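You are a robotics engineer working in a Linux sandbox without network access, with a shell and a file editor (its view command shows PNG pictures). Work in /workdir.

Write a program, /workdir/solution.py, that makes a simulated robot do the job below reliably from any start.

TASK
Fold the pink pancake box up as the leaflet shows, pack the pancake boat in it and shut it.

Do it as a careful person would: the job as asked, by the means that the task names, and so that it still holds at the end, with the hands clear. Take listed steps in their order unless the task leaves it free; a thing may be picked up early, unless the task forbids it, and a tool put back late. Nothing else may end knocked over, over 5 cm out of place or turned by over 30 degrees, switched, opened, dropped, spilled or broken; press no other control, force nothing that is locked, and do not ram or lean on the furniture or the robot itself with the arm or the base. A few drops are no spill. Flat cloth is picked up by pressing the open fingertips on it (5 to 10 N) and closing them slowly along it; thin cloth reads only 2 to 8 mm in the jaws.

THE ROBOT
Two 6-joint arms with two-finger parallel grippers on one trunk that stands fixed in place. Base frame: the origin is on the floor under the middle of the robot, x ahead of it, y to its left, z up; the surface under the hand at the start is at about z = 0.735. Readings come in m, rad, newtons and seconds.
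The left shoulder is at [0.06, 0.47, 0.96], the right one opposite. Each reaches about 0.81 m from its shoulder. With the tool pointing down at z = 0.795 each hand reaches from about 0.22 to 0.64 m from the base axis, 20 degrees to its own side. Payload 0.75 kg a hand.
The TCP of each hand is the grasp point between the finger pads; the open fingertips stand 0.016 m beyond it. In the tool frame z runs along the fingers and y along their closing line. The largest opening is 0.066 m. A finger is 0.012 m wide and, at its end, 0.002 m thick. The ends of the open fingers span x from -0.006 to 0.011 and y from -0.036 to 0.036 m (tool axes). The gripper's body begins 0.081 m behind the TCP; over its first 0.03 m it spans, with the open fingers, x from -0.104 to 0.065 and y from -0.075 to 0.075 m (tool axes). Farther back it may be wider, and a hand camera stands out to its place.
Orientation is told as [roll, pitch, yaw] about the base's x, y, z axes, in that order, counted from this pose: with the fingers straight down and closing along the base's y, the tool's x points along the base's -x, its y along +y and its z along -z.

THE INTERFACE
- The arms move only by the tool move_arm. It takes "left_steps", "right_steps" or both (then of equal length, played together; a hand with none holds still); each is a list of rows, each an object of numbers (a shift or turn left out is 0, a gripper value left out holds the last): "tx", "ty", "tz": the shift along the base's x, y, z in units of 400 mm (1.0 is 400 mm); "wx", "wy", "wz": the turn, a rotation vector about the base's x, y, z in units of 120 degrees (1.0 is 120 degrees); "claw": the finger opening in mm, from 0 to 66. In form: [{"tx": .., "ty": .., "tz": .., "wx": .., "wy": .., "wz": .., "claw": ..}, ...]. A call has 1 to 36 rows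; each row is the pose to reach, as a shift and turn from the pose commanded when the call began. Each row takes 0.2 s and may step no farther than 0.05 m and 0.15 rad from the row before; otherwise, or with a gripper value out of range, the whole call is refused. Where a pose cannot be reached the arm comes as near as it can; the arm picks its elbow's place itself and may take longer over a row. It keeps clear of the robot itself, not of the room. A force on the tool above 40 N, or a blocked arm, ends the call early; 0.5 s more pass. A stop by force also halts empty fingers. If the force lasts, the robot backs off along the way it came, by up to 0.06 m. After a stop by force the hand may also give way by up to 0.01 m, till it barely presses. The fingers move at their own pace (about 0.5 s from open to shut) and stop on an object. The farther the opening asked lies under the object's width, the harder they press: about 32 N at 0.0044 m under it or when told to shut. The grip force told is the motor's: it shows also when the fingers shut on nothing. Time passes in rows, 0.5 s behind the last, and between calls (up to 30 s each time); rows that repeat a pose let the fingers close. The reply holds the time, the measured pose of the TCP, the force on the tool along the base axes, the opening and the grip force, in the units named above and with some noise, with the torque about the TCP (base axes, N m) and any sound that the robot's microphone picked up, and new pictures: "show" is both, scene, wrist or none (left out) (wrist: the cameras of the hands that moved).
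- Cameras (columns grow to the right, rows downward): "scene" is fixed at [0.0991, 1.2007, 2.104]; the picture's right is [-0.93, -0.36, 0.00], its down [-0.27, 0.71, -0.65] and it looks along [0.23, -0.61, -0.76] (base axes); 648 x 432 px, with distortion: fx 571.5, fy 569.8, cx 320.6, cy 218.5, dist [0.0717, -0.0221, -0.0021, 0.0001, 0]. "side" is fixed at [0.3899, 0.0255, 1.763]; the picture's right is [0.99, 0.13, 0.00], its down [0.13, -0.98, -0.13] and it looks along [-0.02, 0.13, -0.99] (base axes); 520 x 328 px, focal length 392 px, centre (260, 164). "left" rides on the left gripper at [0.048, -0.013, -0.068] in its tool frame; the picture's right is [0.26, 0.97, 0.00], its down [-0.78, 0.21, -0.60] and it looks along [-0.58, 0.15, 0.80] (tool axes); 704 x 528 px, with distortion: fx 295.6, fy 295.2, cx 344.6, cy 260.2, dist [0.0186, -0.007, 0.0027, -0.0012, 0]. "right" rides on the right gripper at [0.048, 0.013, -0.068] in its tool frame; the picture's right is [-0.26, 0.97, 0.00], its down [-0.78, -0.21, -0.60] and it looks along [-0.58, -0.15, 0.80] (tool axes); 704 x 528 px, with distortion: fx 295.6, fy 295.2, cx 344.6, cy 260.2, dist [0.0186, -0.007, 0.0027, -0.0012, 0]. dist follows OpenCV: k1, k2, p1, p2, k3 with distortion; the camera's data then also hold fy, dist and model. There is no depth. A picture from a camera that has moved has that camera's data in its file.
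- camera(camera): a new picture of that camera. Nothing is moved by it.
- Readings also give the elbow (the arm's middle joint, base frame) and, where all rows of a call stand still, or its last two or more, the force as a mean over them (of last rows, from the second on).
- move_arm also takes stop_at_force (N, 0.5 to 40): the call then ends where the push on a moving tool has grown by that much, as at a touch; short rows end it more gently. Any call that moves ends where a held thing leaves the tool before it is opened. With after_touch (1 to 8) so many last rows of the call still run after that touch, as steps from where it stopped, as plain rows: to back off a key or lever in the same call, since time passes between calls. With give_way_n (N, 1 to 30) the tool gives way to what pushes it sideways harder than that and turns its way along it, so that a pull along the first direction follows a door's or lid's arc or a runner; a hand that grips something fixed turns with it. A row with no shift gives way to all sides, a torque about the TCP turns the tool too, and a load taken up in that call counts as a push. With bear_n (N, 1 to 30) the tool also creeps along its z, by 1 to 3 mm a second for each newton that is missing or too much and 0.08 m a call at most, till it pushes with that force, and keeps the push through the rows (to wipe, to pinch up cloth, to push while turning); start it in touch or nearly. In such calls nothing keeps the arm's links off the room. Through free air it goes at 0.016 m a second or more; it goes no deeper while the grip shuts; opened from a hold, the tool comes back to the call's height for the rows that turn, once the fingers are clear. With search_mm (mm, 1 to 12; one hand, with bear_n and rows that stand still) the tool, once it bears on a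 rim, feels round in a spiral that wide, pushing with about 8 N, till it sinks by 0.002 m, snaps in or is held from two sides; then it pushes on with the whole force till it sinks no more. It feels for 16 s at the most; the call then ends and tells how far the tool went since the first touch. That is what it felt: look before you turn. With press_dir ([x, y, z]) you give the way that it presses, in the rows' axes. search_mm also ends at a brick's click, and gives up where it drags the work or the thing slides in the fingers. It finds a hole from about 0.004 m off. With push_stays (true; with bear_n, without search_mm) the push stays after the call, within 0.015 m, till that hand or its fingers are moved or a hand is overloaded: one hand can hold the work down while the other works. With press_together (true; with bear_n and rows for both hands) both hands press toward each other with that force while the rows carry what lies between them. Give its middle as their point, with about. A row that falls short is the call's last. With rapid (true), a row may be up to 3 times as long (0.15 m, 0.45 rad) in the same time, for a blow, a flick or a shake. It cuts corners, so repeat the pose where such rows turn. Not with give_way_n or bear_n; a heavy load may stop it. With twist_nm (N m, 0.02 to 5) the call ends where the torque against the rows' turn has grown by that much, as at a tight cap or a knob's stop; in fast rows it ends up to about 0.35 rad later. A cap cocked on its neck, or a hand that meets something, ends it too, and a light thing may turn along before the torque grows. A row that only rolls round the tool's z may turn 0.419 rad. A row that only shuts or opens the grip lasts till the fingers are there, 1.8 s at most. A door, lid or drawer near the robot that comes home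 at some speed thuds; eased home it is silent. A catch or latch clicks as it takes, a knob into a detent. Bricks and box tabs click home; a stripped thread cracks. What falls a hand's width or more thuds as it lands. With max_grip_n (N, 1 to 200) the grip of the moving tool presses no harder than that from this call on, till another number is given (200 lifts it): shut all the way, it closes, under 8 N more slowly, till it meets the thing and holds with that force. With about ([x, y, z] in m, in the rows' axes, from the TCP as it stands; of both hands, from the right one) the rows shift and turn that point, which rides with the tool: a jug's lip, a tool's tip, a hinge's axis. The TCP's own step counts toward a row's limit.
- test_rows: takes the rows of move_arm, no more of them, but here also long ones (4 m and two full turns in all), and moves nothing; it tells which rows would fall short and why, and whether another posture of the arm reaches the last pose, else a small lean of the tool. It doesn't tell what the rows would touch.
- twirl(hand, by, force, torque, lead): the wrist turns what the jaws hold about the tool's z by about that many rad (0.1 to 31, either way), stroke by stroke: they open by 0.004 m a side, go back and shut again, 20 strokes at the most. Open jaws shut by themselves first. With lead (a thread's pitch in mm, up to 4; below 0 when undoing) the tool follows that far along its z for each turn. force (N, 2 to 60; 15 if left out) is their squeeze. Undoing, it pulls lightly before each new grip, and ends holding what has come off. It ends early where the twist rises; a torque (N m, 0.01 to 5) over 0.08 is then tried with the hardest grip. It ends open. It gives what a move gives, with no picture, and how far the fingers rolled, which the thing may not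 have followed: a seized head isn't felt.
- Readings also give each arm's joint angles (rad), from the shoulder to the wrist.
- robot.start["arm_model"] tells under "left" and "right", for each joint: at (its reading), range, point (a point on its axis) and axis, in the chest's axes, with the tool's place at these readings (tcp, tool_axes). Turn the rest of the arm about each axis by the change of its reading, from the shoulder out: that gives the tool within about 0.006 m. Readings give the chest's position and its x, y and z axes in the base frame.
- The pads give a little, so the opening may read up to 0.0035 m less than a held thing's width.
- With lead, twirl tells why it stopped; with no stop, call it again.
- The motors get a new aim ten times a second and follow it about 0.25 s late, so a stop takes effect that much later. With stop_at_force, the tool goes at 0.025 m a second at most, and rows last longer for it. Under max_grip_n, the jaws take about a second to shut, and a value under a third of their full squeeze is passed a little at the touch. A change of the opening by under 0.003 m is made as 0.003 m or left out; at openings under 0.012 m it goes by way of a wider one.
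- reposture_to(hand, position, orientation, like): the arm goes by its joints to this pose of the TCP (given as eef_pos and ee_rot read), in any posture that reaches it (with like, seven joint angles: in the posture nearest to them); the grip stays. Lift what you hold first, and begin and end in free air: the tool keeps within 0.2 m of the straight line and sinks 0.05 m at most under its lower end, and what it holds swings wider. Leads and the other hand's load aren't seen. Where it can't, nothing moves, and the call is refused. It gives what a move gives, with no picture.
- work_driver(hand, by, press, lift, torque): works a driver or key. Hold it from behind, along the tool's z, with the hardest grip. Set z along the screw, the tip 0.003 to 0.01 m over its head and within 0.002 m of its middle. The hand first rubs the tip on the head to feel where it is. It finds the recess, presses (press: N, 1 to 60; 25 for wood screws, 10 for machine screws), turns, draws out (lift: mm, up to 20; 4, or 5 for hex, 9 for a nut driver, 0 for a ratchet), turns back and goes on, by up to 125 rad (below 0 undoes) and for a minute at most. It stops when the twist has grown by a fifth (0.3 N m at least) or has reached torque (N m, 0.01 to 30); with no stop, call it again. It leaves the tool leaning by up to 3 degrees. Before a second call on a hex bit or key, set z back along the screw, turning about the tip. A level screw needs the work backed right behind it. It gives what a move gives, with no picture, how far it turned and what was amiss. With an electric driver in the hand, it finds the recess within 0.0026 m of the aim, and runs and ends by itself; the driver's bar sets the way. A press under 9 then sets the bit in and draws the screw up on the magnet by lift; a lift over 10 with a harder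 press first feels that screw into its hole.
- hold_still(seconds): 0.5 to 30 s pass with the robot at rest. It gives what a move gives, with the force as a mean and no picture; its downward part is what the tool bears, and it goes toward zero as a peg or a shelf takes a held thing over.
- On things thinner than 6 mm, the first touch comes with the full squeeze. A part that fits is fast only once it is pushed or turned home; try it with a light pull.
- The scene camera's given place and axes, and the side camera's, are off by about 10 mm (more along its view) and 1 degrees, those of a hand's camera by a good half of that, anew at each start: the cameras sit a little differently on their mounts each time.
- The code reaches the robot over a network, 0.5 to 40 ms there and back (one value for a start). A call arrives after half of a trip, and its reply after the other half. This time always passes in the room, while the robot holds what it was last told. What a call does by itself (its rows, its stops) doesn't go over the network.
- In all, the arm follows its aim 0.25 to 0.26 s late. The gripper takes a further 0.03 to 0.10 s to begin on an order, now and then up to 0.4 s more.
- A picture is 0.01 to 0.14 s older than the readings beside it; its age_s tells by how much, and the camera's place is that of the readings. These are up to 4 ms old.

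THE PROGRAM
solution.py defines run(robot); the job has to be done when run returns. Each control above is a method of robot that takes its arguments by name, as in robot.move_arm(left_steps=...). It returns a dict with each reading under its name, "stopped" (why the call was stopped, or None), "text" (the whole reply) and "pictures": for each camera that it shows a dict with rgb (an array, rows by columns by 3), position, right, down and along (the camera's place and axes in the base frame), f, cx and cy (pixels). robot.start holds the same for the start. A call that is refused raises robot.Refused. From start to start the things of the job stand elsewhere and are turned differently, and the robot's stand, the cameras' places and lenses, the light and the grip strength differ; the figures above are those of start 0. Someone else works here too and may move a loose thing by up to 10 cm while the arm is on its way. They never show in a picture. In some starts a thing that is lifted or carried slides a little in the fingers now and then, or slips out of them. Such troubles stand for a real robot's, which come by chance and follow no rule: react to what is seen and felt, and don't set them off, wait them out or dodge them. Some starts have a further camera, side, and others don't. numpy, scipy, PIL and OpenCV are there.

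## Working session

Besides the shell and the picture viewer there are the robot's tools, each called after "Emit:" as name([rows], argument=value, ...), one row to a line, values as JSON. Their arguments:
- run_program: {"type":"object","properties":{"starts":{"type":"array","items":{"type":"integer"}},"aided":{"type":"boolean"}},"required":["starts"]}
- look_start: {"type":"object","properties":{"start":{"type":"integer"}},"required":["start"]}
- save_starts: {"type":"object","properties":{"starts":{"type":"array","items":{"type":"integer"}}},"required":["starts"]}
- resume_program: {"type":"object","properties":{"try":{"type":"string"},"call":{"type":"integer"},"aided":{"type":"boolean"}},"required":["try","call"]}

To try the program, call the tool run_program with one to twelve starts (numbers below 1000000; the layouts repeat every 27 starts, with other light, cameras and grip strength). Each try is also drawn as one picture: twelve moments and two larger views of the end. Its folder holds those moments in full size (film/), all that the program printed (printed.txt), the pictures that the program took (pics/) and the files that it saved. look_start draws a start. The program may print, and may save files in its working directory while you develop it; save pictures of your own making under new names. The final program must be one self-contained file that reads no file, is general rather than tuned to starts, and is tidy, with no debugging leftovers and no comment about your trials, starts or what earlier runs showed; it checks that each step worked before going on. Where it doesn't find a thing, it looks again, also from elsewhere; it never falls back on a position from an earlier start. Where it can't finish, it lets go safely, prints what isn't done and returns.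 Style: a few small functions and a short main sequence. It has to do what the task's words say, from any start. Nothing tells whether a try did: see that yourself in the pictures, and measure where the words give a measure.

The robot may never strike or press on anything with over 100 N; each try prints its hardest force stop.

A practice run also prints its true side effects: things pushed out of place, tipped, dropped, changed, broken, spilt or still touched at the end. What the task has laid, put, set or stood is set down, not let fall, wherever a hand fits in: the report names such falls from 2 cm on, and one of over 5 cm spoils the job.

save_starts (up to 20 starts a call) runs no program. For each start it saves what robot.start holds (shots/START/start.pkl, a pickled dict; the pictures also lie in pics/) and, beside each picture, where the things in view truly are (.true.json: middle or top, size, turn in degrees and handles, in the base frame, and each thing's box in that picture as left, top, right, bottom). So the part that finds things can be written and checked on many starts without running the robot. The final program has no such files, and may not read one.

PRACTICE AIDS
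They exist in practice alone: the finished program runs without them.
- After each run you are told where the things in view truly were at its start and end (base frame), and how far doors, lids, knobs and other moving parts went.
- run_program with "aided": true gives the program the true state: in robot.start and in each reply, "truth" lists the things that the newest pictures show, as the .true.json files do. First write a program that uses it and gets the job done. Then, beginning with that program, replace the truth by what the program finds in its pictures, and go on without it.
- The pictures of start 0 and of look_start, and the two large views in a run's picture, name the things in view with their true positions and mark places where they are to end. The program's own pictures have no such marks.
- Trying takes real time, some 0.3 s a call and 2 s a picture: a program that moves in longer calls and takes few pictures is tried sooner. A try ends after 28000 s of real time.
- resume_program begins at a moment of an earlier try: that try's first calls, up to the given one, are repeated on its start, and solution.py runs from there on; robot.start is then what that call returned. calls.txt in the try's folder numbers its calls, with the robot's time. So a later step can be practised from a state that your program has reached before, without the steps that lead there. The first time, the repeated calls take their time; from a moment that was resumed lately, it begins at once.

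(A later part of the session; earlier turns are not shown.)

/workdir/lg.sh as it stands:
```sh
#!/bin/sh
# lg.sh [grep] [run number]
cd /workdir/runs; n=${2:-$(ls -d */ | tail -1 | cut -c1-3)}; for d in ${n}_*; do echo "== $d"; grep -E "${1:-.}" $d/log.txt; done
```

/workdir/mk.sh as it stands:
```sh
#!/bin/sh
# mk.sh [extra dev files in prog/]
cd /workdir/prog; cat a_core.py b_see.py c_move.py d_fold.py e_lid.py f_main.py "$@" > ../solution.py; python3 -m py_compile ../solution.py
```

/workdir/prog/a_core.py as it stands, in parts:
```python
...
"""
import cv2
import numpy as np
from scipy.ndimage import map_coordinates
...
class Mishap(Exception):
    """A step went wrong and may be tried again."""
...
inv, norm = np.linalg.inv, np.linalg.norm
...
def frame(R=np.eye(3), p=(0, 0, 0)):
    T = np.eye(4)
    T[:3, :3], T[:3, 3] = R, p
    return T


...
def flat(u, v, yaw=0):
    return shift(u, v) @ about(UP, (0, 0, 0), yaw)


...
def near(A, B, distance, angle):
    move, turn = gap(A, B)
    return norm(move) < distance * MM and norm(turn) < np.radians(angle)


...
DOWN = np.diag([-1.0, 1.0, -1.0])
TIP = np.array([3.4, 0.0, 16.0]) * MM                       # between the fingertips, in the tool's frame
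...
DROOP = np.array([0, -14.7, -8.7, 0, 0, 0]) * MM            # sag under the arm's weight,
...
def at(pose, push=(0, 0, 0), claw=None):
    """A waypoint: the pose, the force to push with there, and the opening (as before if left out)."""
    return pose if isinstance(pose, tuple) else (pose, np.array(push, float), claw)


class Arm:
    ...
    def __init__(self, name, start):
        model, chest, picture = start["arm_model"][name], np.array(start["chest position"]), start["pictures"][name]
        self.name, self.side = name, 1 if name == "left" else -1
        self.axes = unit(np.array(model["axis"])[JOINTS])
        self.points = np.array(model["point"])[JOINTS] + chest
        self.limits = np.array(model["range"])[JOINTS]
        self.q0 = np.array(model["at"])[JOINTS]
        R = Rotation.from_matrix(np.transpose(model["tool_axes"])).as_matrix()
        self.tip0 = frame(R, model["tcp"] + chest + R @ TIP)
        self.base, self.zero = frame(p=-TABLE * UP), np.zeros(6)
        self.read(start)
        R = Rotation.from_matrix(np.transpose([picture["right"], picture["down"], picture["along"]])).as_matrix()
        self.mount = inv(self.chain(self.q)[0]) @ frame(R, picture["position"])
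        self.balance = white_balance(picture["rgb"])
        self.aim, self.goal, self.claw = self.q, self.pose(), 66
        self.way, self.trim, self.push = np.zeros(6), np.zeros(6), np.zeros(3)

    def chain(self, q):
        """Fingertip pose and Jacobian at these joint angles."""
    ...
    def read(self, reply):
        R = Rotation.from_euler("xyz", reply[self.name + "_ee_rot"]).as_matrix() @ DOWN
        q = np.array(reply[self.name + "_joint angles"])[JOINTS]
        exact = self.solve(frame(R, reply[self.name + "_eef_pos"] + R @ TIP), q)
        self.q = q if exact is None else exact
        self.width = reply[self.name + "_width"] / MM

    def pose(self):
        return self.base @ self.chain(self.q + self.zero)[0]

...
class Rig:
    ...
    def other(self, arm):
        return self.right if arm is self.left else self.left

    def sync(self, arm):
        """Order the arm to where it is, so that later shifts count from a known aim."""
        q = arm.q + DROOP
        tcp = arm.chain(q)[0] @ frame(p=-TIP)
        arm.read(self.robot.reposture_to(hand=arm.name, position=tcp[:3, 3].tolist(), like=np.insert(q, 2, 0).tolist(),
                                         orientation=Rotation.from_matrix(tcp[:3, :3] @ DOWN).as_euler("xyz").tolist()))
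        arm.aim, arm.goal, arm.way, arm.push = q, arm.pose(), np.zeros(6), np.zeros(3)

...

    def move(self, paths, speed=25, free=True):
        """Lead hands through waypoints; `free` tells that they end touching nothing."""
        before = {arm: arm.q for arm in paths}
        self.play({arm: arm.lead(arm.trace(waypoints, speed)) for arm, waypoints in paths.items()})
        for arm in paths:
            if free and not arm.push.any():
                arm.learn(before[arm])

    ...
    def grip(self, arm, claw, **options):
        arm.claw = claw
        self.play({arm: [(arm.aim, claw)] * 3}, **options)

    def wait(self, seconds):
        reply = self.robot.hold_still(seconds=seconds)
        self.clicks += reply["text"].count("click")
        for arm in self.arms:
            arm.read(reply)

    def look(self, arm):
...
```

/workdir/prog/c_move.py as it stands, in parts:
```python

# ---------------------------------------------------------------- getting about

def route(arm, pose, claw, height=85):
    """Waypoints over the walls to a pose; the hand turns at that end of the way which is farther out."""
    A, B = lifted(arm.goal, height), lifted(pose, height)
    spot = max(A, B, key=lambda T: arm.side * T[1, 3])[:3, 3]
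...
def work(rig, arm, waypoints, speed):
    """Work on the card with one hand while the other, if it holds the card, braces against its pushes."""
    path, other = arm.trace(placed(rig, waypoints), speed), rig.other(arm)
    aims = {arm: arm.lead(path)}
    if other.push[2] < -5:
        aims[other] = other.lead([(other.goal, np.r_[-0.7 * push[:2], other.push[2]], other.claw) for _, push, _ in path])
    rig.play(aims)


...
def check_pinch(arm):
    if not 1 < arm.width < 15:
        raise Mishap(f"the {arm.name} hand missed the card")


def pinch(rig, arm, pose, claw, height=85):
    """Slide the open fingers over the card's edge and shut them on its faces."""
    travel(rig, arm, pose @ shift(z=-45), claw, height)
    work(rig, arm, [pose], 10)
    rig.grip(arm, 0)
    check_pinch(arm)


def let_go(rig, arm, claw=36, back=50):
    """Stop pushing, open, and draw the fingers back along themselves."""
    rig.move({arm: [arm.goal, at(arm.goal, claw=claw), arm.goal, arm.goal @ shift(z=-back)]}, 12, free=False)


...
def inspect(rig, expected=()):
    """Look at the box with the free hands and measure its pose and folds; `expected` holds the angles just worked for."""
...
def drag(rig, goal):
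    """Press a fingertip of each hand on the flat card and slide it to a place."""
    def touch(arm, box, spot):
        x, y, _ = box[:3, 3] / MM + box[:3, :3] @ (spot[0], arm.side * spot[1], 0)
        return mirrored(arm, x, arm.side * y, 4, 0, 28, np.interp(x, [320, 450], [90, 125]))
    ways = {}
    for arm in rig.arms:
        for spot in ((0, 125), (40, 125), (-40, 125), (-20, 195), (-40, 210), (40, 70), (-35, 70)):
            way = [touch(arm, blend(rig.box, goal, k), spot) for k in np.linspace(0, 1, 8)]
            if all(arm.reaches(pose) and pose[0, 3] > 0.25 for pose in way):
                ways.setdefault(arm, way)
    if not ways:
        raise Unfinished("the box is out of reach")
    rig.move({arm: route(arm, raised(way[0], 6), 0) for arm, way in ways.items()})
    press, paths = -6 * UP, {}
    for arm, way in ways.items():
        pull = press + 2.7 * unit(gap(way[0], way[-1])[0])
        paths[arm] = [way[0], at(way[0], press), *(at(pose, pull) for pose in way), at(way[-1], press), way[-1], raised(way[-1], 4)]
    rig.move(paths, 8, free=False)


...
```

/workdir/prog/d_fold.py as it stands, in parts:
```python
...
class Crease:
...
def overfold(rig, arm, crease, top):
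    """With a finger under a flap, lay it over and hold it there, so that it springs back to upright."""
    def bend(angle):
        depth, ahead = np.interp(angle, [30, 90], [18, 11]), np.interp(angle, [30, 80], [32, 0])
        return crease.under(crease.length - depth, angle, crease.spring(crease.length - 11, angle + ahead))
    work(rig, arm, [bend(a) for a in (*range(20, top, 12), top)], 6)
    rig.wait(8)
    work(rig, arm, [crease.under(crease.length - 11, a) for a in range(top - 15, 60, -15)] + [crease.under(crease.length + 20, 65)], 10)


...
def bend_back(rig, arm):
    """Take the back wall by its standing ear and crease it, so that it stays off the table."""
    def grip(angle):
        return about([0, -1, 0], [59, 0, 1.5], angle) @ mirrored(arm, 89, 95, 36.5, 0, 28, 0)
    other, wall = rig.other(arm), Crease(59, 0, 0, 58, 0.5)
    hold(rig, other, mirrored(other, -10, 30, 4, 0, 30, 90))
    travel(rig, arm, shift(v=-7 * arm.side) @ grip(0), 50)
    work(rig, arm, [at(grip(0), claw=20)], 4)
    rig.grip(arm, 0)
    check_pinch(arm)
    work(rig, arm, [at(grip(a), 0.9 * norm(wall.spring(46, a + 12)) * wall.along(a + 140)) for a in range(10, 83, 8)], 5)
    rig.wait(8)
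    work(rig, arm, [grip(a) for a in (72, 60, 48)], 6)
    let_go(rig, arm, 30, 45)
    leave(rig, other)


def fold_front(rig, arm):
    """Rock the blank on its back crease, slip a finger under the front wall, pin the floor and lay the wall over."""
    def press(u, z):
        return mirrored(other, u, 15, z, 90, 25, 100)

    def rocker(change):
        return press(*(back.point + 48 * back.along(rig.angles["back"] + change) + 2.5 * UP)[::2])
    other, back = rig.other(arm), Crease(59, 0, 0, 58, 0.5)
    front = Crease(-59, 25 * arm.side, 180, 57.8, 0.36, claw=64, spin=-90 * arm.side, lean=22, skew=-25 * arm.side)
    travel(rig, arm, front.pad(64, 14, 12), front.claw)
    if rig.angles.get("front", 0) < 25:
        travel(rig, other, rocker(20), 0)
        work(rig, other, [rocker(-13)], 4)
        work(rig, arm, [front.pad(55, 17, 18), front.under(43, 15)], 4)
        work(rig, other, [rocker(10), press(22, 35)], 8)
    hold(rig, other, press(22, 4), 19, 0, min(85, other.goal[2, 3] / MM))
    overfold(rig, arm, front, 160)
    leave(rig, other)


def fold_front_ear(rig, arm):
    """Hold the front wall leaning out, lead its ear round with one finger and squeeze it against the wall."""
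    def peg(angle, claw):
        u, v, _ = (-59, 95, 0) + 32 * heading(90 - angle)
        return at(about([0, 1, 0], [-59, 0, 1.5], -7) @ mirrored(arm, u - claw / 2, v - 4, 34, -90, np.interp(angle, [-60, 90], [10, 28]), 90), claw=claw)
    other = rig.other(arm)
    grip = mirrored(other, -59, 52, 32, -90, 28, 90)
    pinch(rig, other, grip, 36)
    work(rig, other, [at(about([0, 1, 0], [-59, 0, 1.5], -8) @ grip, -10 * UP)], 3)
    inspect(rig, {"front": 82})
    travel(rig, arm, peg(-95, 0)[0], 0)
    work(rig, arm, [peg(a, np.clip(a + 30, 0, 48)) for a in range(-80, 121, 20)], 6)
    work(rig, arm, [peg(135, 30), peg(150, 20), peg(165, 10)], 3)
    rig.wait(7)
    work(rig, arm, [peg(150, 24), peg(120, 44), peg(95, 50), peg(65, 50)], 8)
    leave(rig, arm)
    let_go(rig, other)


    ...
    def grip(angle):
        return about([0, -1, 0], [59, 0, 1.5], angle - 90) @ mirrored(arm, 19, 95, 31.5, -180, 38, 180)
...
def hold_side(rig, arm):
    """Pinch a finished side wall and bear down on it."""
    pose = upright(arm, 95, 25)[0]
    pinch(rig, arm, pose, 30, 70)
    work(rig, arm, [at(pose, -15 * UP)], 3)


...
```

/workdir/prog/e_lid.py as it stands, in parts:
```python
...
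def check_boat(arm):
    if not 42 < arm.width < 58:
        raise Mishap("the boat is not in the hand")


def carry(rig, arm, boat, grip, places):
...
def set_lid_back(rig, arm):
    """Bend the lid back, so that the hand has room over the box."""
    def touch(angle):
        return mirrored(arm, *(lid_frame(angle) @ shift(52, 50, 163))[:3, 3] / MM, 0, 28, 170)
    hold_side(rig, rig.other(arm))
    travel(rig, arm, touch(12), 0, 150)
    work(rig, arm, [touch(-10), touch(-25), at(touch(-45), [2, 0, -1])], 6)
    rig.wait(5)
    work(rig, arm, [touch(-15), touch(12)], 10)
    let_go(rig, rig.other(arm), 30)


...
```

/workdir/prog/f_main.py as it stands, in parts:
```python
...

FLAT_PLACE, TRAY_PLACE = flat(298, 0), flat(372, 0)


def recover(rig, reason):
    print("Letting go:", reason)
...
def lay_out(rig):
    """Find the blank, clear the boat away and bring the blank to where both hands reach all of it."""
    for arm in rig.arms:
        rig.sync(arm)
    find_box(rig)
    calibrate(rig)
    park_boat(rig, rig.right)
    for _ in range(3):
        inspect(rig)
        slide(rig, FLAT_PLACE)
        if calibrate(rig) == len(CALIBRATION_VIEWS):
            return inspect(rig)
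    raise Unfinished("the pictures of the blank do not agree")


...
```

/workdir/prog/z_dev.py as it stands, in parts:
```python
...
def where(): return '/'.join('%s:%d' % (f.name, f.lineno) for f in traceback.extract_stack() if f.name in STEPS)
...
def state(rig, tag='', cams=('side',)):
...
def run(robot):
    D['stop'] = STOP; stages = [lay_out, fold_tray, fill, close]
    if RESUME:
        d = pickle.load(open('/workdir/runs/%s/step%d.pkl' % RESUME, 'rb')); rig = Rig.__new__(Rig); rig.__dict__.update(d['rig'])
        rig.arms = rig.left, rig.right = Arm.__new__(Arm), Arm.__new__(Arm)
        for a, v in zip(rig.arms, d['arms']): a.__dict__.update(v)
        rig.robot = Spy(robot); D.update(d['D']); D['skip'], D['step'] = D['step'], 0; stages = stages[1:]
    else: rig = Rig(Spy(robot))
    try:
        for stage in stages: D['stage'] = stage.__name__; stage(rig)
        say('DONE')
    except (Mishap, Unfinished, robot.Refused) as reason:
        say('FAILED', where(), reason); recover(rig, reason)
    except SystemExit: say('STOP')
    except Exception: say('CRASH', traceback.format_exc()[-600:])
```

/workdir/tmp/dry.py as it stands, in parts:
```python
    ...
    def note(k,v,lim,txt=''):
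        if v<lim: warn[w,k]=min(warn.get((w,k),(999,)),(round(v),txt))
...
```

```bash
cd /workdir/runs/049_start10/pics; ls *.png | tr '\n' ' '; python3 - <<'E'
import glob,cv2,numpy as np
f=sorted(glob.glob('*_scene.png'))
ims=[cv2.resize(cv2.imread(x)[100:330,220:480],None,fx=2.4,fy=2.4,interpolation=cv2.INTER_CUBIC) for x in (f[6],f[11])]
ims=[np.uint8(255*(i/255.)**.6) for i in ims]
cv2.imwrite('/workdir/tmp/a.png',np.hstack(ims)); print(f[6],f[11])
E
```

```text
180_right.png 189_scene.png 191_scene.png 193_scene.png 199_scene.png 201_scene.png 203_scene.png 205_scene.png 216_left.png 217_right.png 225_scene.png 227_scene.png 229_scene.png 231_scene.png 233_scene.png 243_left.png 244_right.png 252_scene.png 254_scene.png 256_scene.png 258_scene.png 260_scene.png 270_left.png 271_right.png 205_scene.png 233_scene.png
```

View /workdir/tmp/a.png

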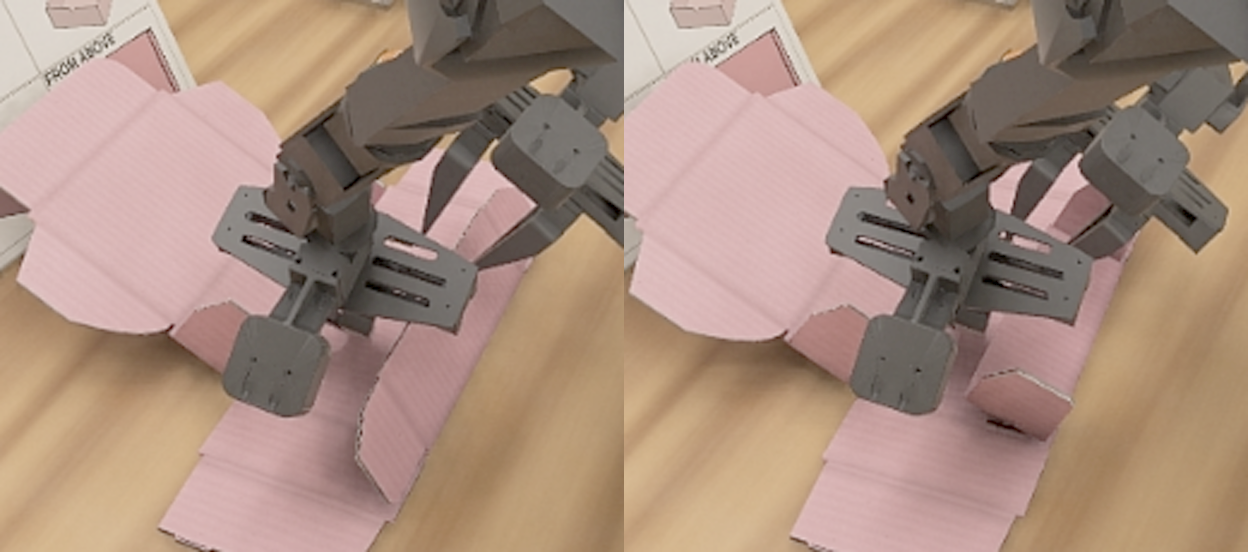

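```bash
cd /workdir; sed -i 's/Crease(-59, 25 \* arm.side, 180/Crease(-59, 45 * arm.side, 180/; s/overfold(rig, arm, front, 160)/overfold(rig, arm, front, 153)/' prog/d_fold.py
cat > prog/x.py <<'E'
RESUME,STOP=('047_start10',5),13
_work,_hold=work,hold
def work(rig,arm,w,speed):
    if 'overfold' in where() and len(w)>10:
        _work(rig,arm,w[:8],speed); state(rig,'arc',['side'])
        for k in range(8,len(w)): _work(rig,arm,w[k:k+1],speed); state(rig,'arc%d'%k,['side','right'])
        return
    _work(rig,arm,w,speed)
    if 'fold_front_ear' not in where(): state(rig,where().split('/')[-1],['side'])
E
./mk.sh z_dev.py x.py
```

```text
(no output)
```

Emit:
resume_program(try="047_start10", call=145, aided=true)

```text
start 10: the program ran to its end; ended at 676 s after 176 calls; force stops 0; side effects: none; picture: runs/050_start10/film.png
truly, at the start (base frame, m): pink pancake box middle [0.305, 0.002, 0.736], turned -92.0 degrees; pancake boat middle [0.484, -0.24, 0.753], turned 55.0 degrees; pink pancake box inside top [0.309, 0.001, 0.738], turned -92.0 degrees; pink pancake box left outer wall middle [0.309, 0.129, 0.736], turned to -0.0 degrees (shut 90.0, open 0.0); pink pancake box left back ear middle [0.395, 0.12, 0.736], turned to 0.0 degrees (shut 90.0, open 0.0); pink pancake box left wall top middle [0.31, 0.161, 0.736], turned to 0.0 degrees (shut 90.0, open 0.0); pink pancake box left inner wall middle [0.311, 0.193, 0.736], turned to 0.0 degrees (shut 90.0, open 0.0); pink pancake box right inner wall middle [0.3, -0.19, 0.736], turned to 0.0 degrees (shut 90.0, open 0.0); pink pancake box back wall middle [0.393, -0.001, 0.736], turned to -0.0 degrees (shut 90.0, open 0.0); pink pancake box left front ear middle [0.222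, 0.125, 0.736], turned to -0.0 degrees (shut 90.0, open 0.0); pink pancake box right wall top middle [0.301, -0.158, 0.736], turned to 0.0 degrees (shut 90.0, open 0.0); pink pancake box left lid wing middle [0.484, 0.105, 0.736], turned to 0.0 degrees (shut 90.0, open 0.0); pink pancake box right outer wall middle [0.302, -0.126, 0.736], turned to -0.0 degrees (shut 90.0, open 0.0); pink pancake box front wall middle [0.218, 0.004, 0.736], turned to 0.0 degrees (shut 90.0, open 0.0); pink pancake box right back ear middle [0.389, -0.122, 0.736], turned to 0.0 degrees (shut 90.0, open 0.0); pink pancake box lid middle [0.48, -0.003, 0.736], turned to -0.0 degrees (shut 90.0, open 0.0)
truly, at the end (base frame, m): pink pancake box middle [0.332, -0.019, 0.736], turned -90.0 degrees; pancake boat middle [0.483, -0.253, 0.753], turned 90.0 degrees; pink pancake box inside top [0.336, -0.019, 0.738], turned -90.0 degrees; pink pancake box right inner wall middle [0.333, -0.129, 0.803], turned to 58.2 degrees (shut 90.0, open 0.0); pink pancake box right wall top middle [0.333, -0.154, 0.785], turned to 40.9 degrees (shut 90.0, open 0.0); pink pancake box right outer wall middle [0.333, -0.136, 0.759], turned to 50.6 degrees (shut 90.0, open 0.0); pink pancake box right front ear middle [0.299, -0.114, 0.765], turned to 89.5 degrees (shut 90.0, open 0.0); pink pancake box left front ear middle [0.298, 0.072, 0.765], turned to 97.9 degrees (shut 90.0, open 0.0); pink pancake box right back ear middle [0.393, -0.114, 0.775], turned to 88.5 degrees (shut 90.0, open 0.0); pink pancake box left back ear middle [0.392, 0.076, 0.775], turned to 90.1 degrees (shut 90.0, open 0.0); pink pancake box left lid wing middle [0.473, 0.09, 0.819], turned to 0.2 degrees (shut 90.0, open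 0.0); pink pancake box right lid wing middle [0.475, -0.126, 0.818], turned to -1.3 degrees (shut 90.0, open 0.0); pink pancake box left wall top middle [0.331, 0.141, 0.737], turned to 0.0 degrees (shut 90.0, open 0.0); pink pancake box left inner wall middle [0.331, 0.173, 0.737], turned to -0.0 degrees (shut 90.0, open 0.0); pink pancake box left outer wall middle [0.331, 0.109, 0.737], turned to 0.3 degrees (shut 90.0, open 0.0); pink pancake box front wall middle [0.272, -0.019, 0.765], turned to 88.5 degrees (shut 90.0, open 0.0)
truly, parts that move: pink pancake box left outer wall turns from 90 (shut) to 0 (open) degrees: -0 at the start, -0 to 1.3 on the way, 0.3 at the end; pink pancake box left back ear turns from 90 (shut) to 0 (open) degrees: 0 at the start, 0 to 92.9 on the way, 90.1 at the end; pink pancake box left wall top turns from 90 (shut) to 0 (open) degrees: 0 at the start, 0 to 0.1 on the way, 0 at the end; pink pancake box left inner wall turns from 90 (shut) to 0 (open) degrees: 0 at the start, 0 to 0 on the way, -0 at the end; pink pancake box right inner wall turns from 90 (shut) to 0 (open) degrees: 0 at the start, 0 to 108.8 on the way, 58.2 at the end; pink pancake box back wall turns from 90 (shut) to 0 (open) degrees: -0 at the start, -0 to 92.2 on the way, 44.6 at the end; pink pancake box left front ear turns from 90 (shut) to 0 (open) degrees: -0 at the start, -74.2 to 172 on the way, 97.9 at the end; pink pancake box right wall top turns from 90 (shut) to 0 (open) degrees: 0 at the start, 0 to 95.2 on the way, 40.9 at the end
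Letting go: stopped in row 4 (right hand): the held thing left the tool; the commanded pose is now the measured one
Letting go: stopped in row 4 (right hand): the held thing left the tool; the commanded pose is now the measured one
Letting go: a pose was out of reach
Letting go: fold side failed three times
```

```bash
cd /workdir; ./lg.sh | cut -c1-220
```

```text
== 050_start10
#145 0s STEP 5 fold_front
#155 348s fold_front:804 moved 3,-0,-0.3 t14 b=29 LbE=89 RbE=102 |l [101 13 17] e[-4 -2 0] F[-6 6 4] w0.0 |r [-87 -42 26] e[3 3 4] F[1 2 -4] w66.0
#157 350s fold_front:805 moved 3,-0,-0.3 t14 |l [101 13 17] e[-4 -2 0] F[-5 5 3] w0.0 |r [-71 -46 25] e[-1 0 1] F[3 6 -4] w66.0
#159 353s fold_front:806 moved 1,1,-0.3 t12 |l [23 15 35] e[1 0 0] F[6 -5 -4] w0.0 |r [-72 -46 25] e[-1 0 2] F[2 4 -3] w66.0
#166 363s arc moved 3,-2,1.5 t0 f=107 |l [24 11 5] e[2 -4 1] F[3 4 26] w0.0 |r [-26 -51 54] e[4 -5 -1] F[-6 -2 4] w39.5
#169 364s arc8 moved 3,-2,1.5 t0 f=124 |l [24 10 5] e[2 -5 1] F[4 4 27] w0.0 |r [-17 -54 48] e[7 -8 -3] F[-5 -2 6] w31.8
#172 366s arc9 moved 3,-2,1.5 t0 f=137 RfE=-4 LfE=-4 |l [24 11 5] e[2 -4 1] F[5 0 25] w0.0 |r [-12 -54 41] e[8 -8 -3] F[-5 0 7] w25.0
#175 367s arc10 moved 3,-2,1.5 t0 f=144 RfE=-18 LfE=-18 |l [24 11 5] e[2 -4 1] F[5 3 24] w0.0 |r [-8 -54 36] e[5 -8 -1] F[-12 -12 16] w24.8
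#178 367s arc11 moved 4,-2,1.5 t0 f=153 RfE=-47 LfE=-47 |l [24 11 5] e[2 -4 1] F[5 -1 25] w0.0 |r [-3 -53 31] e[4 -7 2] F[-11 -10 22] w24.5
#181 368s arc12 moved 4,-2,1.5 t0 f=159 RfE=-70 LfE=-70 |l [24 11 5] e[2 -4 1] F[5 1 26] w0.0 |r [-1 -53 27] e[6 -7 -1] F[-6 -5 13] w24.5
#184 380s overfold:761 moved 4,-2,1.5 t0 f=95 RfE=-42 LfE=-42 |l [24 11 5] e[2 -4 1] F[-1 4 28] w0.0 |r [-65 -46 83] e[0 0 -1] F[3 6 -5] w62.8
#189 394s see[achieve] 0.95 box 374,-3,1.5 err -0.3,-0.3,-0.0 f=96(95) LfE=-44(-42) RfE=-45(-42)
#189 394s STEP 6 fold_front_ear
#198 406s see[fold_front_ear] 0.96 box 376,-3,0.5 err 0.4,0.5,-1.0 f=81(82)
#209 436s see[achieve] 0.95 box 375,-1,2.4 err -0.4,-0.5,0.3 RfE=102(101)
#209 436s STEP 7 fold_front_ear
#218 448s see[fold_front_ear] 0.95 box 374,-2,3.4 err 0.8,-1.3,0.6 f=81(82)
#231 478s see[achieve] 0.96 box 373,-3,2.2 err 0.0,0.4,0.1 LfE=103(100)
#231 478s STEP 8 fold_side
#237 488s hold_back:837 moved -0,-0,-0.1 t0 LfE=100 RfE=101 f=82 |l [65 95 49] e[-2 0 -2] F[14 -11 -4] w20.5 |r [-33 -147 152] e[1 1 2] F[-3 -2 -1] w65.8
#240 495s hold_back:840 moved 2,2,1.6 t0 b=86 |l [23 97 32] e[4 2 0] F[5 -4 21] w2.0 |r [-33 -147 152] e[1 1 2] F[-1 -1 -1] w65.8
#242 497s see[fold_side] 0.98 box 375,-0,4.0 err -0.5,1.3,0.1 b=85(86)
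#247 515s prise:750 moved -1,1,-0.7 t0 LbE=93 RI=36 LfE=103 RR=16 RW=2 |l [23 93 32] e[3 1 0] F[2 5 22] w2.0 |r [-14 -168 44] e[-4 10 3] F[-1 -5 -1] w50.3
#249 516s prise:751 moved -1,1,-0.7 t0 RI=15 RR=4 RW=-0 f=85 |l [23 94 32] e[3 2 0] F[6 -7 24] w2.0 |r [-9 -189 44] e[1 0 0] F[6 6 -3] w49.8
#252 525s lift_side:861 moved -3,1,-1.2 t0 RI=29 RR=13 RW=47 |l [23 94 31] e[2 3 0] F[3 1 24] w2.0 |r [-8 -120 100] e[2 -2 2] F[0 -2 -3] w50.0
#255 532s lift_side:863 moved -3,1,-1.2 t0 RI=16 RR=4 RW=24 |l [22 94 31] e[2 3 0] F[4 -4 24] w2.0 |r [-10 -219 67] e[0 0 0] F[4 2 -5] w49.8
#257 537s see[fold_side] 0.98 box 370,2,2.2 err -0.7,1.1,0.1 RW=26 RR=8(4) RI=7(16)
#264 559s roll_side:873 moved -1,-0,-0.6 t0 RfE=90 RI=64 RW=89 RR=95 RbE=90 |l [23 93 31] e[1 3 0] F[3 -2 24] w2.0 |r [-24 -86 16] e[1 0 2] F[0 1 4] w27.0
#265 561s STOPPED achieve:1126/fold_side:907/roll_side:874 stopped in row 4 (right hand): the held thing left the tool; the commanded pose is now the measured one
#266 562s STOPPED achieve:1126/fold_side:907/roll_side:874 stopped (right hand): the held thing left the tool; the commanded pose is now the measured one
#267 562s RECOVER stopped in row 4 (right hand): the held thing left the tool; the commanded pose is now the measured one
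#274 577s see[achieve] 0.97 box 356,-8,1.9 err 0.3,-0.1,0.3 RfE=100(90) RbE=97(85) RW=54(51) RR=43(42) RI=91(57)
#280 587s hold_back:837 moved -0,0,-0.3 t0 LfE=99 RI=57 b=42 RR=42 RW=51 |l [55 94 53] e[1 -1 2] F[8 -8 -2] w20.5 |r [-14 -141 150] e[2 0 0] F[-2 -2 0] w66.0
#283 594s hold_back:840 moved 2,-1,0.8 t1 LbE=90 b=90 f=87 |l [19 94 32] e[0 -1 1] F[3 -4 23] w2.0 |r [-14 -141 150] e[2 0 0] F[-2 -2 0] w66.0
#285 596s see[fold_side] 0.98 box 358,-6,3.0 err 0.4,2.4,0.3 TILT 1 b=90(90) RfE=99(90) RR=33(42) RI=83(57)
#292 617s roll_side:873 moved -3,-0,-0.9 t0 RI=90 RW=88 RR=72 |l [18 93 32] e[-1 0 1] F[3 -4 24] w2.0 |r [-26 -87 12] e[-1 -1 -2] F[1 2 2] w27.5
#293 619s STOPPED achieve:1126/fold_side:907/roll_side:874 stopped in row 4 (right hand): the held thing left the tool; the commanded pose is now the measured one
#295 620s RECOVER stopped in row 4 (right hand): the held thing left the tool; the commanded pose is now the measured one
#302 635s see[achieve] 0.97 box 331,-20,-0.6 err 0.0,-0.5,0.1 RfE=99(90) RbE=97(85) RW=53(51) RR=16(41) RI=82(58)
#307 645s hold_back:837 moved -0,0,-0.1 t0 RI=58 b=46 RR=41 RbE=85 RW=51 |l [52 95 52] e[0 0 1] F[7 -6 -3] w20.0 |r [15 -135 151] e[2 1 1] F[-2 -1 1] w66.0
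#309 651s REACH achieve:1126/fold_side:899/hold_back:840 left hand out of reach, approached as far as the arm can row 25 (row 25: the arm would meet the robot's body; short by 0.004 m and 0.052 rad)
#310 652s RECOVER a pose was out of reach
#317 666s see[achieve] 0.96 box 330,-21,0.3 err 0.9,-0.7,-0.1 RfE=99(90) RW=53(51) RR=48(41) RI=81(58)
#317 666s FAILED fold side failed three times
#317 666s RECOVER fold side failed three times
```

```bash
cd /workdir
python3 - <<'E'
p='prog/a_core.py'; s=open(p).read()
s=s.replace('import cv2\n','import re\n\nimport cv2\n')
a=s.index('    def sync(self'); b=s.index('    def move(self')
s=s[:a]+'''    def note(self, reply):
        self.clicks += reply["text"].count("click")
        for arm in self.arms:
            arm.read(reply)
        return reply["stopped"] or next((key for key in reply if "out of reach" in key), None)

    def sync(self, arm):
        """Order the arm to where it is, so that later shifts count from a known aim."""
        for _ in range(3):
            arm.aim = arm.q + DROOP
            tcp = arm.chain(arm.aim)[0] @ frame(p=-TIP)
            turn = Rotation.from_matrix(tcp[:3, :3] @ DOWN).as_euler("xyz")
            if not self.note(self.robot.reposture_to(hand=arm.name, position=tcp[:3, 3].tolist(), orientation=turn.tolist(), like=np.insert(arm.aim, 2, 0).tolist())):
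                return

    def play(self, aims, **options):
        """Send joint aims, 36 rows a call. The rows go on where card has only sprung out of fingers that were not to hold it."""
        while any(aims.values()):
            count = min(36, max(map(len, aims.values())))
            part = {arm: (a + a[-1:] * count)[:count] for arm, a in aims.items() if a}
            stop = self.note(self.robot.move_arm(**{arm.name + "_steps": arm.rows(a) for arm, a in part.items()}, **options))
            sprung = re.search(r"row (\\d+) \\((\\w+) hand\\): the held thing left", stop or "")
            aims = {arm: aims[arm][count:] for arm in part}
            for arm, rows in part.items():
                arm.aim = rows[-1][0]
                if stop:
                    self.sync(arm)
                if sprung:
                    rest = rows[int(sprung[1]) - 1:]
                    aims[arm] = [((arm.aim + rest[0][0]) / 2, rest[0][1])] + rest + aims[arm]
            if stop and not (sprung and not getattr(self, sprung[2]).holding):
                for arm in part:
                    arm.relax()
                raise Mishap(stop)

'''+s[b:]
s=s.replace('''        reply = self.robot.hold_still(seconds=seconds)
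        self.clicks += reply["text"].count("click")
        for arm in self.arms:
            arm.read(reply)
''','''        self.note(self.robot.hold_still(seconds=seconds))
''')
s=s.replace('''        self.aim, self.goal, self.claw = self.q, self.pose(), 66
        self.way, self.trim, self.push = np.zeros(6), np.zeros(6), np.zeros(3)
''','''        self.aim, self.trim, self.claw, self.holding = self.q, np.zeros(6), 66, False
        self.relax()

    def relax(self):
        self.goal, self.way, self.push = self.pose(), np.zeros(6), np.zeros(3)
''')
s=s.replace('''        for arm in paths:
            if free and''','''        for arm in paths:
            arm.holding &= arm.claw == 0
            if free and''')
s=s.replace('''        arm.claw = claw
''','''        arm.claw, arm.holding = claw, arm.holding and claw == 0
''')
open(p,'w').write(s)

p='prog/c_move.py'; s=open(p).read()
s=s.replace("    if other.push[2] < -5:\n","    if other.push[2] < -5 and (other.push[:2].any() or any(push[:2].any() for _, push, _ in path)):\n")
s=s.replace('''        raise Mishap(f"the {arm.name} hand missed the card")
''','''        raise Mishap(f"the {arm.name} hand missed the card")
    arm.holding = True
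''')
s=s.replace('''def let_go(''','''def bring_back(rig, arm):
    """Slide the box back to its place with the hand that pinches it."""
    if not near(rig.box, TRAY_PLACE, 8, 3):
        rig.move({arm: [TRAY_PLACE @ inv(rig.box) @ arm.goal]}, 8, free=False)
        rig.box = TRAY_PLACE


def let_go(''')
s=s.replace('''# ---------------------------------------------------------------- getting about
''','''# ---------------------------------------------------------------- getting about

FLAT_PLACE, TRAY_PLACE = flat(298, 0), flat(372, 0)

''')
open(p,'w').write(s)

p='prog/e_lid.py'; s=open(p).read()
s=s.replace('''        raise Mishap("the boat is not in the hand")
''','''        raise Mishap("the boat is not in the hand")
    arm.holding = True
''')
s=s.replace('''    hold_side(rig, rig.other(arm))
''','''    hold_side(rig, rig.other(arm))
    inspect(rig)
''')
open(p,'w').write(s)

p='prog/f_main.py'; s=open(p).read()
s=s.replace('''FLAT_PLACE, TRAY_PLACE = flat(298, 0), flat(372, 0)


''','')
s=s.replace('''    for arm in rig.arms:
        rig.grip(arm, arm.claw''','''    for arm in sorted(rig.arms, key=lambda arm: (arm.holding, -arm.push[2])):
        rig.grip(arm, arm.claw''')
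s=s.replace('''        rig.sync(arm)
''','''        rig.sync(arm)
        arm.relax()
''')
open(p,'w').write(s)

p='prog/d_fold.py'; s=open(p).read()
s=s.replace('''    work(rig, arm, [bend(a) for a in (*range(20, top, 12), top)], 6)
''','''    work(rig, arm, [bend(a) for a in range(20, 129, 12)], 6)
    work(rig, arm, [bend(a) for a in np.linspace(132, top, 6)], 2)
''')
s=s.replace('''    pinch(rig, other, grip, 36)
''','''    pinch(rig, other, grip, 36)
    bring_back(rig, other)
''')
s=s.replace('''    check_pinch(arm)
    work(rig, arm, [at(grip(a), -np''','''    check_pinch(arm)
    bring_back(rig, arm)
    work(rig, arm, [at(grip(a), -np''')
s=s.replace('''    pinch(rig, arm, pose, 30, 70)
''','''    pinch(rig, arm, pose, 30, 70)
    bring_back(rig, arm)
''')
open(p,'w').write(s)
p='prog/z_dev.py'; s=open(p).read()
s=s.replace("a.__dict__.update(v)","a.holding = False; a.__dict__.update(v)")
open(p,'w').write(s)
E
python3 tmp/dry.py 10 | tr ';' '\n' | grep -E "limit|reach|stand|Not|Letting|hands"
cat > prog/x.py <<'E'
RESUME,STOP=('050_start10',8),13
_work=work
def work(rig,arm,w,speed):
    _work(rig,arm,w,speed)
    if not any(k in where() for k in ('fold_front_ear','prise','lift_side')): state(rig,where().split('/')[-1],['side'])
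E
./mk.sh z_dev.py x.py
```

```text
 fold_tray/bend_back l stand 0 
 fold_tray/fold_front_ear hands 8 Lhousing/Rhousing@[-103   -6  170]
```

Emit:
resume_program(try="050_start10", call=231, aided=true)

```text
start 10: the program ran to its end; ended at 812 s after 140 calls; force stops 0; side effects: none; picture: runs/051_start10/film.png
truly, at the start (base frame, m): pink pancake box middle [0.305, 0.002, 0.736], turned -92.0 degrees; pancake boat middle [0.484, -0.24, 0.753], turned 55.0 degrees; pink pancake box inside top [0.309, 0.001, 0.738], turned -92.0 degrees; pink pancake box left outer wall middle [0.309, 0.129, 0.736], turned to -0.0 degrees (shut 90.0, open 0.0); pink pancake box left back ear middle [0.395, 0.12, 0.736], turned to 0.0 degrees (shut 90.0, open 0.0); pink pancake box left wall top middle [0.31, 0.161, 0.736], turned to 0.0 degrees (shut 90.0, open 0.0); pink pancake box left inner wall middle [0.311, 0.193, 0.736], turned to 0.0 degrees (shut 90.0, open 0.0); pink pancake box right inner wall middle [0.3, -0.19, 0.736], turned to 0.0 degrees (shut 90.0, open 0.0); pink pancake box back wall middle [0.393, -0.001, 0.736], turned to -0.0 degrees (shut 90.0, open 0.0); pink pancake box left front ear middle [0.222, 0.125, 0.736], turned to -0.0 degrees (shut 90.0, open 0.0); pink pancake box right wall top middle [0.301, -0.158, 0.736], turned to 0.0 degrees (shut 90.0, open 0.0); pink pancake box left lid wing middle [0.484, 0.105, 0.736], turned to 0.0 degrees (shut 90.0, open 0.0); pink pancake box right outer wall middle [0.302, -0.126, 0.736], turned to -0.0 degrees (shut 90.0, open 0.0); pink pancake box front wall middle [0.218, 0.004, 0.736], turned to 0.0 degrees (shut 90.0, open 0.0); pink pancake box right back ear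 middle [0.389, -0.122, 0.736], turned to 0.0 degrees (shut 90.0, open 0.0); pink pancake box lid middle [0.48, -0.003, 0.736], turned to -0.0 degrees (shut 90.0, open 0.0)
truly, at the end (base frame, m): pink pancake box middle [0.372, -0.006, 0.736], turned -89.0 degrees; pancake boat middle [0.483, -0.253, 0.753], turned 90.0 degrees; pink pancake box inside top [0.376, -0.006, 0.738], turned -89.0 degrees; pink pancake box right lid wing middle [0.439, -0.113, 0.853], turned to -1.3 degrees (shut 90.0, open 0.0); pink pancake box left lid wing middle [0.435, 0.103, 0.853], turned to 0.2 degrees (shut 90.0, open 0.0); pink pancake box right wall top middle [0.373, -0.101, 0.795], turned to 83.1 degrees (shut 90.0, open 0.0); pink pancake box tuck flap middle [0.441, -0.005, 0.934], turned to -0.0 degrees (shut 90.0, open 0.0); pink pancake box right outer wall middle [0.373, -0.104, 0.766], turned to 89.5 degrees (shut 90.0, open 0.0); pink pancake box right front ear middle [0.34, -0.102, 0.765], turned to 89.5 degrees (shut 90.0, open 0.0); pink pancake box right inner wall middle [0.373, -0.097, 0.767], turned to 96.1 degrees (shut 90.0, open 0.0); pink pancake box right back ear middle [0.408, -0.1, 0.766], turned to 89.6 degrees (shut 90.0, open 0.0); pink pancake box lid middle [0.437, -0.005, 0.852], turned to -0.1 degrees (shut 90.0, open 0.0); pink pancake box left back ear middle [0.404, 0.089, 0.766], turned to 92.2 degrees (shut 90.0, open 0.0); pink pancake box left front ear middle [0.336, 0.084, 0.765], turned to 99.3 degrees (shut 90.0, open 0.0); pink pancake box left wall top middle [0.369, 0.154, 0.737], turned to -0.0 degrees (shut 90.0, open 0.0); pink pancake box left outer wall middle [0.37, 0.122, 0.737], turned to 0.0 degrees (shut 90.0, open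 0.0)
truly, parts that move: pink pancake box left outer wall turns from 90 (shut) to 0 (open) degrees: -0 at the start, -0 to 0.9 on the way, 0 at the end; pink pancake box left back ear turns from 90 (shut) to 0 (open) degrees: 0 at the start, 0 to 92.8 on the way, 92.2 at the end; pink pancake box left wall top turns from 90 (shut) to 0 (open) degrees: 0 at the start, 0 to 0.1 on the way, -0 at the end; pink pancake box left inner wall turns from 90 (shut) to 0 (open) degrees: 0 at the start, -0.1 to 0 on the way, -0.1 at the end; pink pancake box right inner wall turns from 90 (shut) to 0 (open) degrees: 0 at the start, 0 to 110.2 on the way, 96.1 at the end; pink pancake box back wall turns from 90 (shut) to 0 (open) degrees: -0 at the start, -0 to 87 on the way, 87 at the end; pink pancake box left front ear turns from 90 (shut) to 0 (open) degrees: -0 at the start, -74.2 to 172 on the way, 99.3 at the end; pink pancake box right wall top turns from 90 (shut) to 0 (open) degrees: 0 at the start, 0 to 94.9 on the way, 83.1 at the end
Letting go: the left flap or the back wall is not raised
Letting go: the left flap or the back wall is not raised
Letting go: the left flap or the back wall is not raised
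Letting go: fold side failed three times
```

```bash
cd /workdir; ./lg.sh | cut -c1-220
```

```text
== 051_start10
#231 0s STEP 8 fold_side
#237 488s hold_back:864 moved -0,-0,-0.1 t0 LbE=89 b=28 LfE=100 RfE=101 f=82 |l [66 96 49] e[-1 1 -2] F[14 -12 -2] w20.5 |r [-33 -147 151] e[1 1 1] F[-2 -2 0] w65.8
#240 495s hold_back:868 moved 2,2,1.6 t0 b=86 f=84 RbE=102 |l [23 97 32] e[4 2 0] F[6 -5 23] w2.0 |r [-33 -147 152] e[1 1 2] F[-1 -1 0] w65.8
#242 496s see[fold_side] 0.98 box 375,-0,4.1 err -0.4,1.4,0.2 b=86(86)
#252 536s see[fold_side] 0.98 box 370,1,2.6 err -1.1,0.5,-0.2 RW=27 RR=4(2) RI=9(16)
#257 557s roll_side:902 moved 0,1,-0.4 t0 RfE=90 RI=63 LbE=92 RW=89 RR=95 LfE=103 RbE=90 |l [24 93 31] e[1 3 0] F[2 -2 24] w2.0 |r [-24 -85 14] e[1 1 0] F[1 2 3] w29.5
#258 559s STOPPED achieve:1154/fold_side:936/roll_side:903 stopped in row 4 (right hand): the held thing left the tool; the commanded pose is now the measured one
#261 560s roll_side:903 moved -1,1,-0.4 t0 RI=109 RR=70 |l [24 93 31] e[1 3 0] F[-1 2 0] w1.8 |r [-24 -93 15] e[1 1 1] F[3 6 -3] w13.0
#264 562s roll_side:905 moved 0,1,-0.4 t0 |l [24 94 31] e[2 3 0] F[0 1 1] w1.8 |r [-24 -94 15] e[1 0 1] F[2 -1 11] w8.3
#271 573s SOUND heard: click, click
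#272 573s press_tabs:915 moved -1,1,-1.0 t0 RR=84 LfE=100 RI=96 |l [24 93 31] e[2 3 0] F[0 0 0] w1.8 |r [-28 -94 62] e[-3 -1 1] F[0 1 26] w0.0
#274 575s press_tabs:916 moved -1,1,-1.0 t0 |l [24 93 32] e[1 3 0] F[-1 0 1] w1.8 |r [-27 -92 77] e[-2 1 1] F[1 0 -4] w0.0
#278 584s see[achieve] 0.95 box 375,-6,0.8 err -0.5,1.0,-0.2 RfE=91(90) RbE=87(90) RW=93(90) RR=90(84) RI=90(95)
#278 584s STEP 9 fold_side
#282 594s hold_side:880 moved 0,-1,0.2 t0 f=88 |l [-12 145 180] e[16 -12 30] F[3 -3 -1] w65.8 |r [-26 -96 24] e[-1 -1 -1] F[-3 -5 2] w29.7
#285 596s hold_side:882 moved 0,-1,0.2 t0 |l [-12 145 181] e[16 -12 31] F[2 -3 0] w65.8 |r [-25 -95 24] e[0 0 -1] F[-1 -3 19] w8.3
#287 598s see[fold_side] 0.97 box 376,-7,1.0 err 0.4,-0.2,-0.0 b=87(87)
#300 640s see[fold_side] 0.97 box 376,-6,0.9 err 1.0,-0.8,0.5 LW=-0 LR=4 LI=14
#300 640s RECOVER the left flap or the back wall is not raised
#307 656s see[achieve] 0.95 box 375,-5,0.6 err -0.7,0.9,0.2 LW=-10(0) LR=19(0) LI=108
#311 666s hold_side:880 moved 1,-1,-0.2 t0 |l [-13 139 178] e[15 -10 28] F[-1 2 1] w65.8 |r [-25 -96 24] e[0 -1 -1] F[-3 -4 3] w30.0
#314 668s hold_side:882 moved 1,-2,-0.2 t0 |l [-13 138 178] e[15 -10 28] F[0 1 1] w65.8 |r [-24 -96 24] e[1 -1 -1] F[2 1 8] w8.3
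#316 670s see[fold_side] 0.96 box 376,-5,1.0 err 0.3,1.4,0.5 b=87(87)
#329 713s see[fold_side] 0.97 box 368,-2,1.2 err 0.6,-0.3,0.2 LW=0 LR=4 LI=14
#329 713s RECOVER the left flap or the back wall is not raised
#336 728s see[achieve] 0.95 box 372,-5,1.2 err -0.1,1.0,0.2 LW=-10(0) LR=18(0) LI=109
#342 740s hold_side:880 moved 0,-1,-0.2 t0 |l [-8 142 178] e[16 -11 28] F[0 1 2] w66.0 |r [-24 -95 25] e[1 0 0] F[-3 -5 2] w30.2
#345 742s hold_side:882 moved 1,-1,-0.7 t0 |l [-9 142 178] e[15 -11 28] F[0 0 0] w66.0 |r [-24 -95 24] e[1 0 -1] F[6 8 9] w8.3
#347 744s see[fold_side] 0.96 box 373,-5,0.7 err -0.4,0.1,0.3 b=87(87)
#360 786s see[fold_side] 0.97 box 370,-6,1.0 err 0.7,0.1,-0.0 LW=-2 LR=3 LI=14
#360 786s RECOVER the left flap or the back wall is not raised
#367 801s see[achieve] 0.95 box 369,-6,1.0 err -0.2,1.1,-0.1 LW=-10(0) LR=17(-0) LI=110
#367 801s FAILED fold side failed three times
#367 801s RECOVER fold side failed three times
```

```bash
cd /workdir
python3 - <<'E'
p='prog/a_core.py'; s=open(p).read()
a=s.index('    def play(self'); b=s.index('    def move(self')
s=s[:a]+'''    def play(self, aims, **options):
        """Send joint aims, 36 rows a call."""
        while aims:
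            count = min(36, max(map(len, aims.values())))
            part = {arm: (a + a[-1:] * count)[:count] for arm, a in aims.items()}
            stop = self.note(self.robot.move_arm(**{arm.name + "_steps": arm.rows(a) for arm, a in part.items()}, **options))
            if stop:
                aims = self.after_stop(stop, aims)
                continue
            for arm in part:
                arm.aim = part[arm][-1][0]
            aims = {arm: a[count:] for arm, a in aims.items() if a[count:]}

    def after_stop(self, stop, aims):
        """A stop drops both arms' aims. Gives the rows left, if card only sprang out of fingers that were not to hold it."""
        aims = {arm: aims.get(arm, [(arm.aim, arm.claw)]) for arm in self.arms}
        sprung = re.search(r"row (\\d+) \\((\\w+) hand\\): the held thing left", stop)
        for arm in self.arms:
            self.sync(arm)
        if sprung and not getattr(self, sprung[2]).holding:
            aims = {arm: a[min(int(sprung[1]), len(a)) - 1:] for arm, a in aims.items()}
            return {arm: [((arm.aim + a[0][0]) / 2, a[0][1])] + a for arm, a in aims.items()}
        for arm in self.arms:
            arm.relax()
        raise Mishap(stop)

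'''+s[b:]
open(p,'w').write(s)
E
./mk.sh z_dev.py x.py
```

```text
(no output)
```

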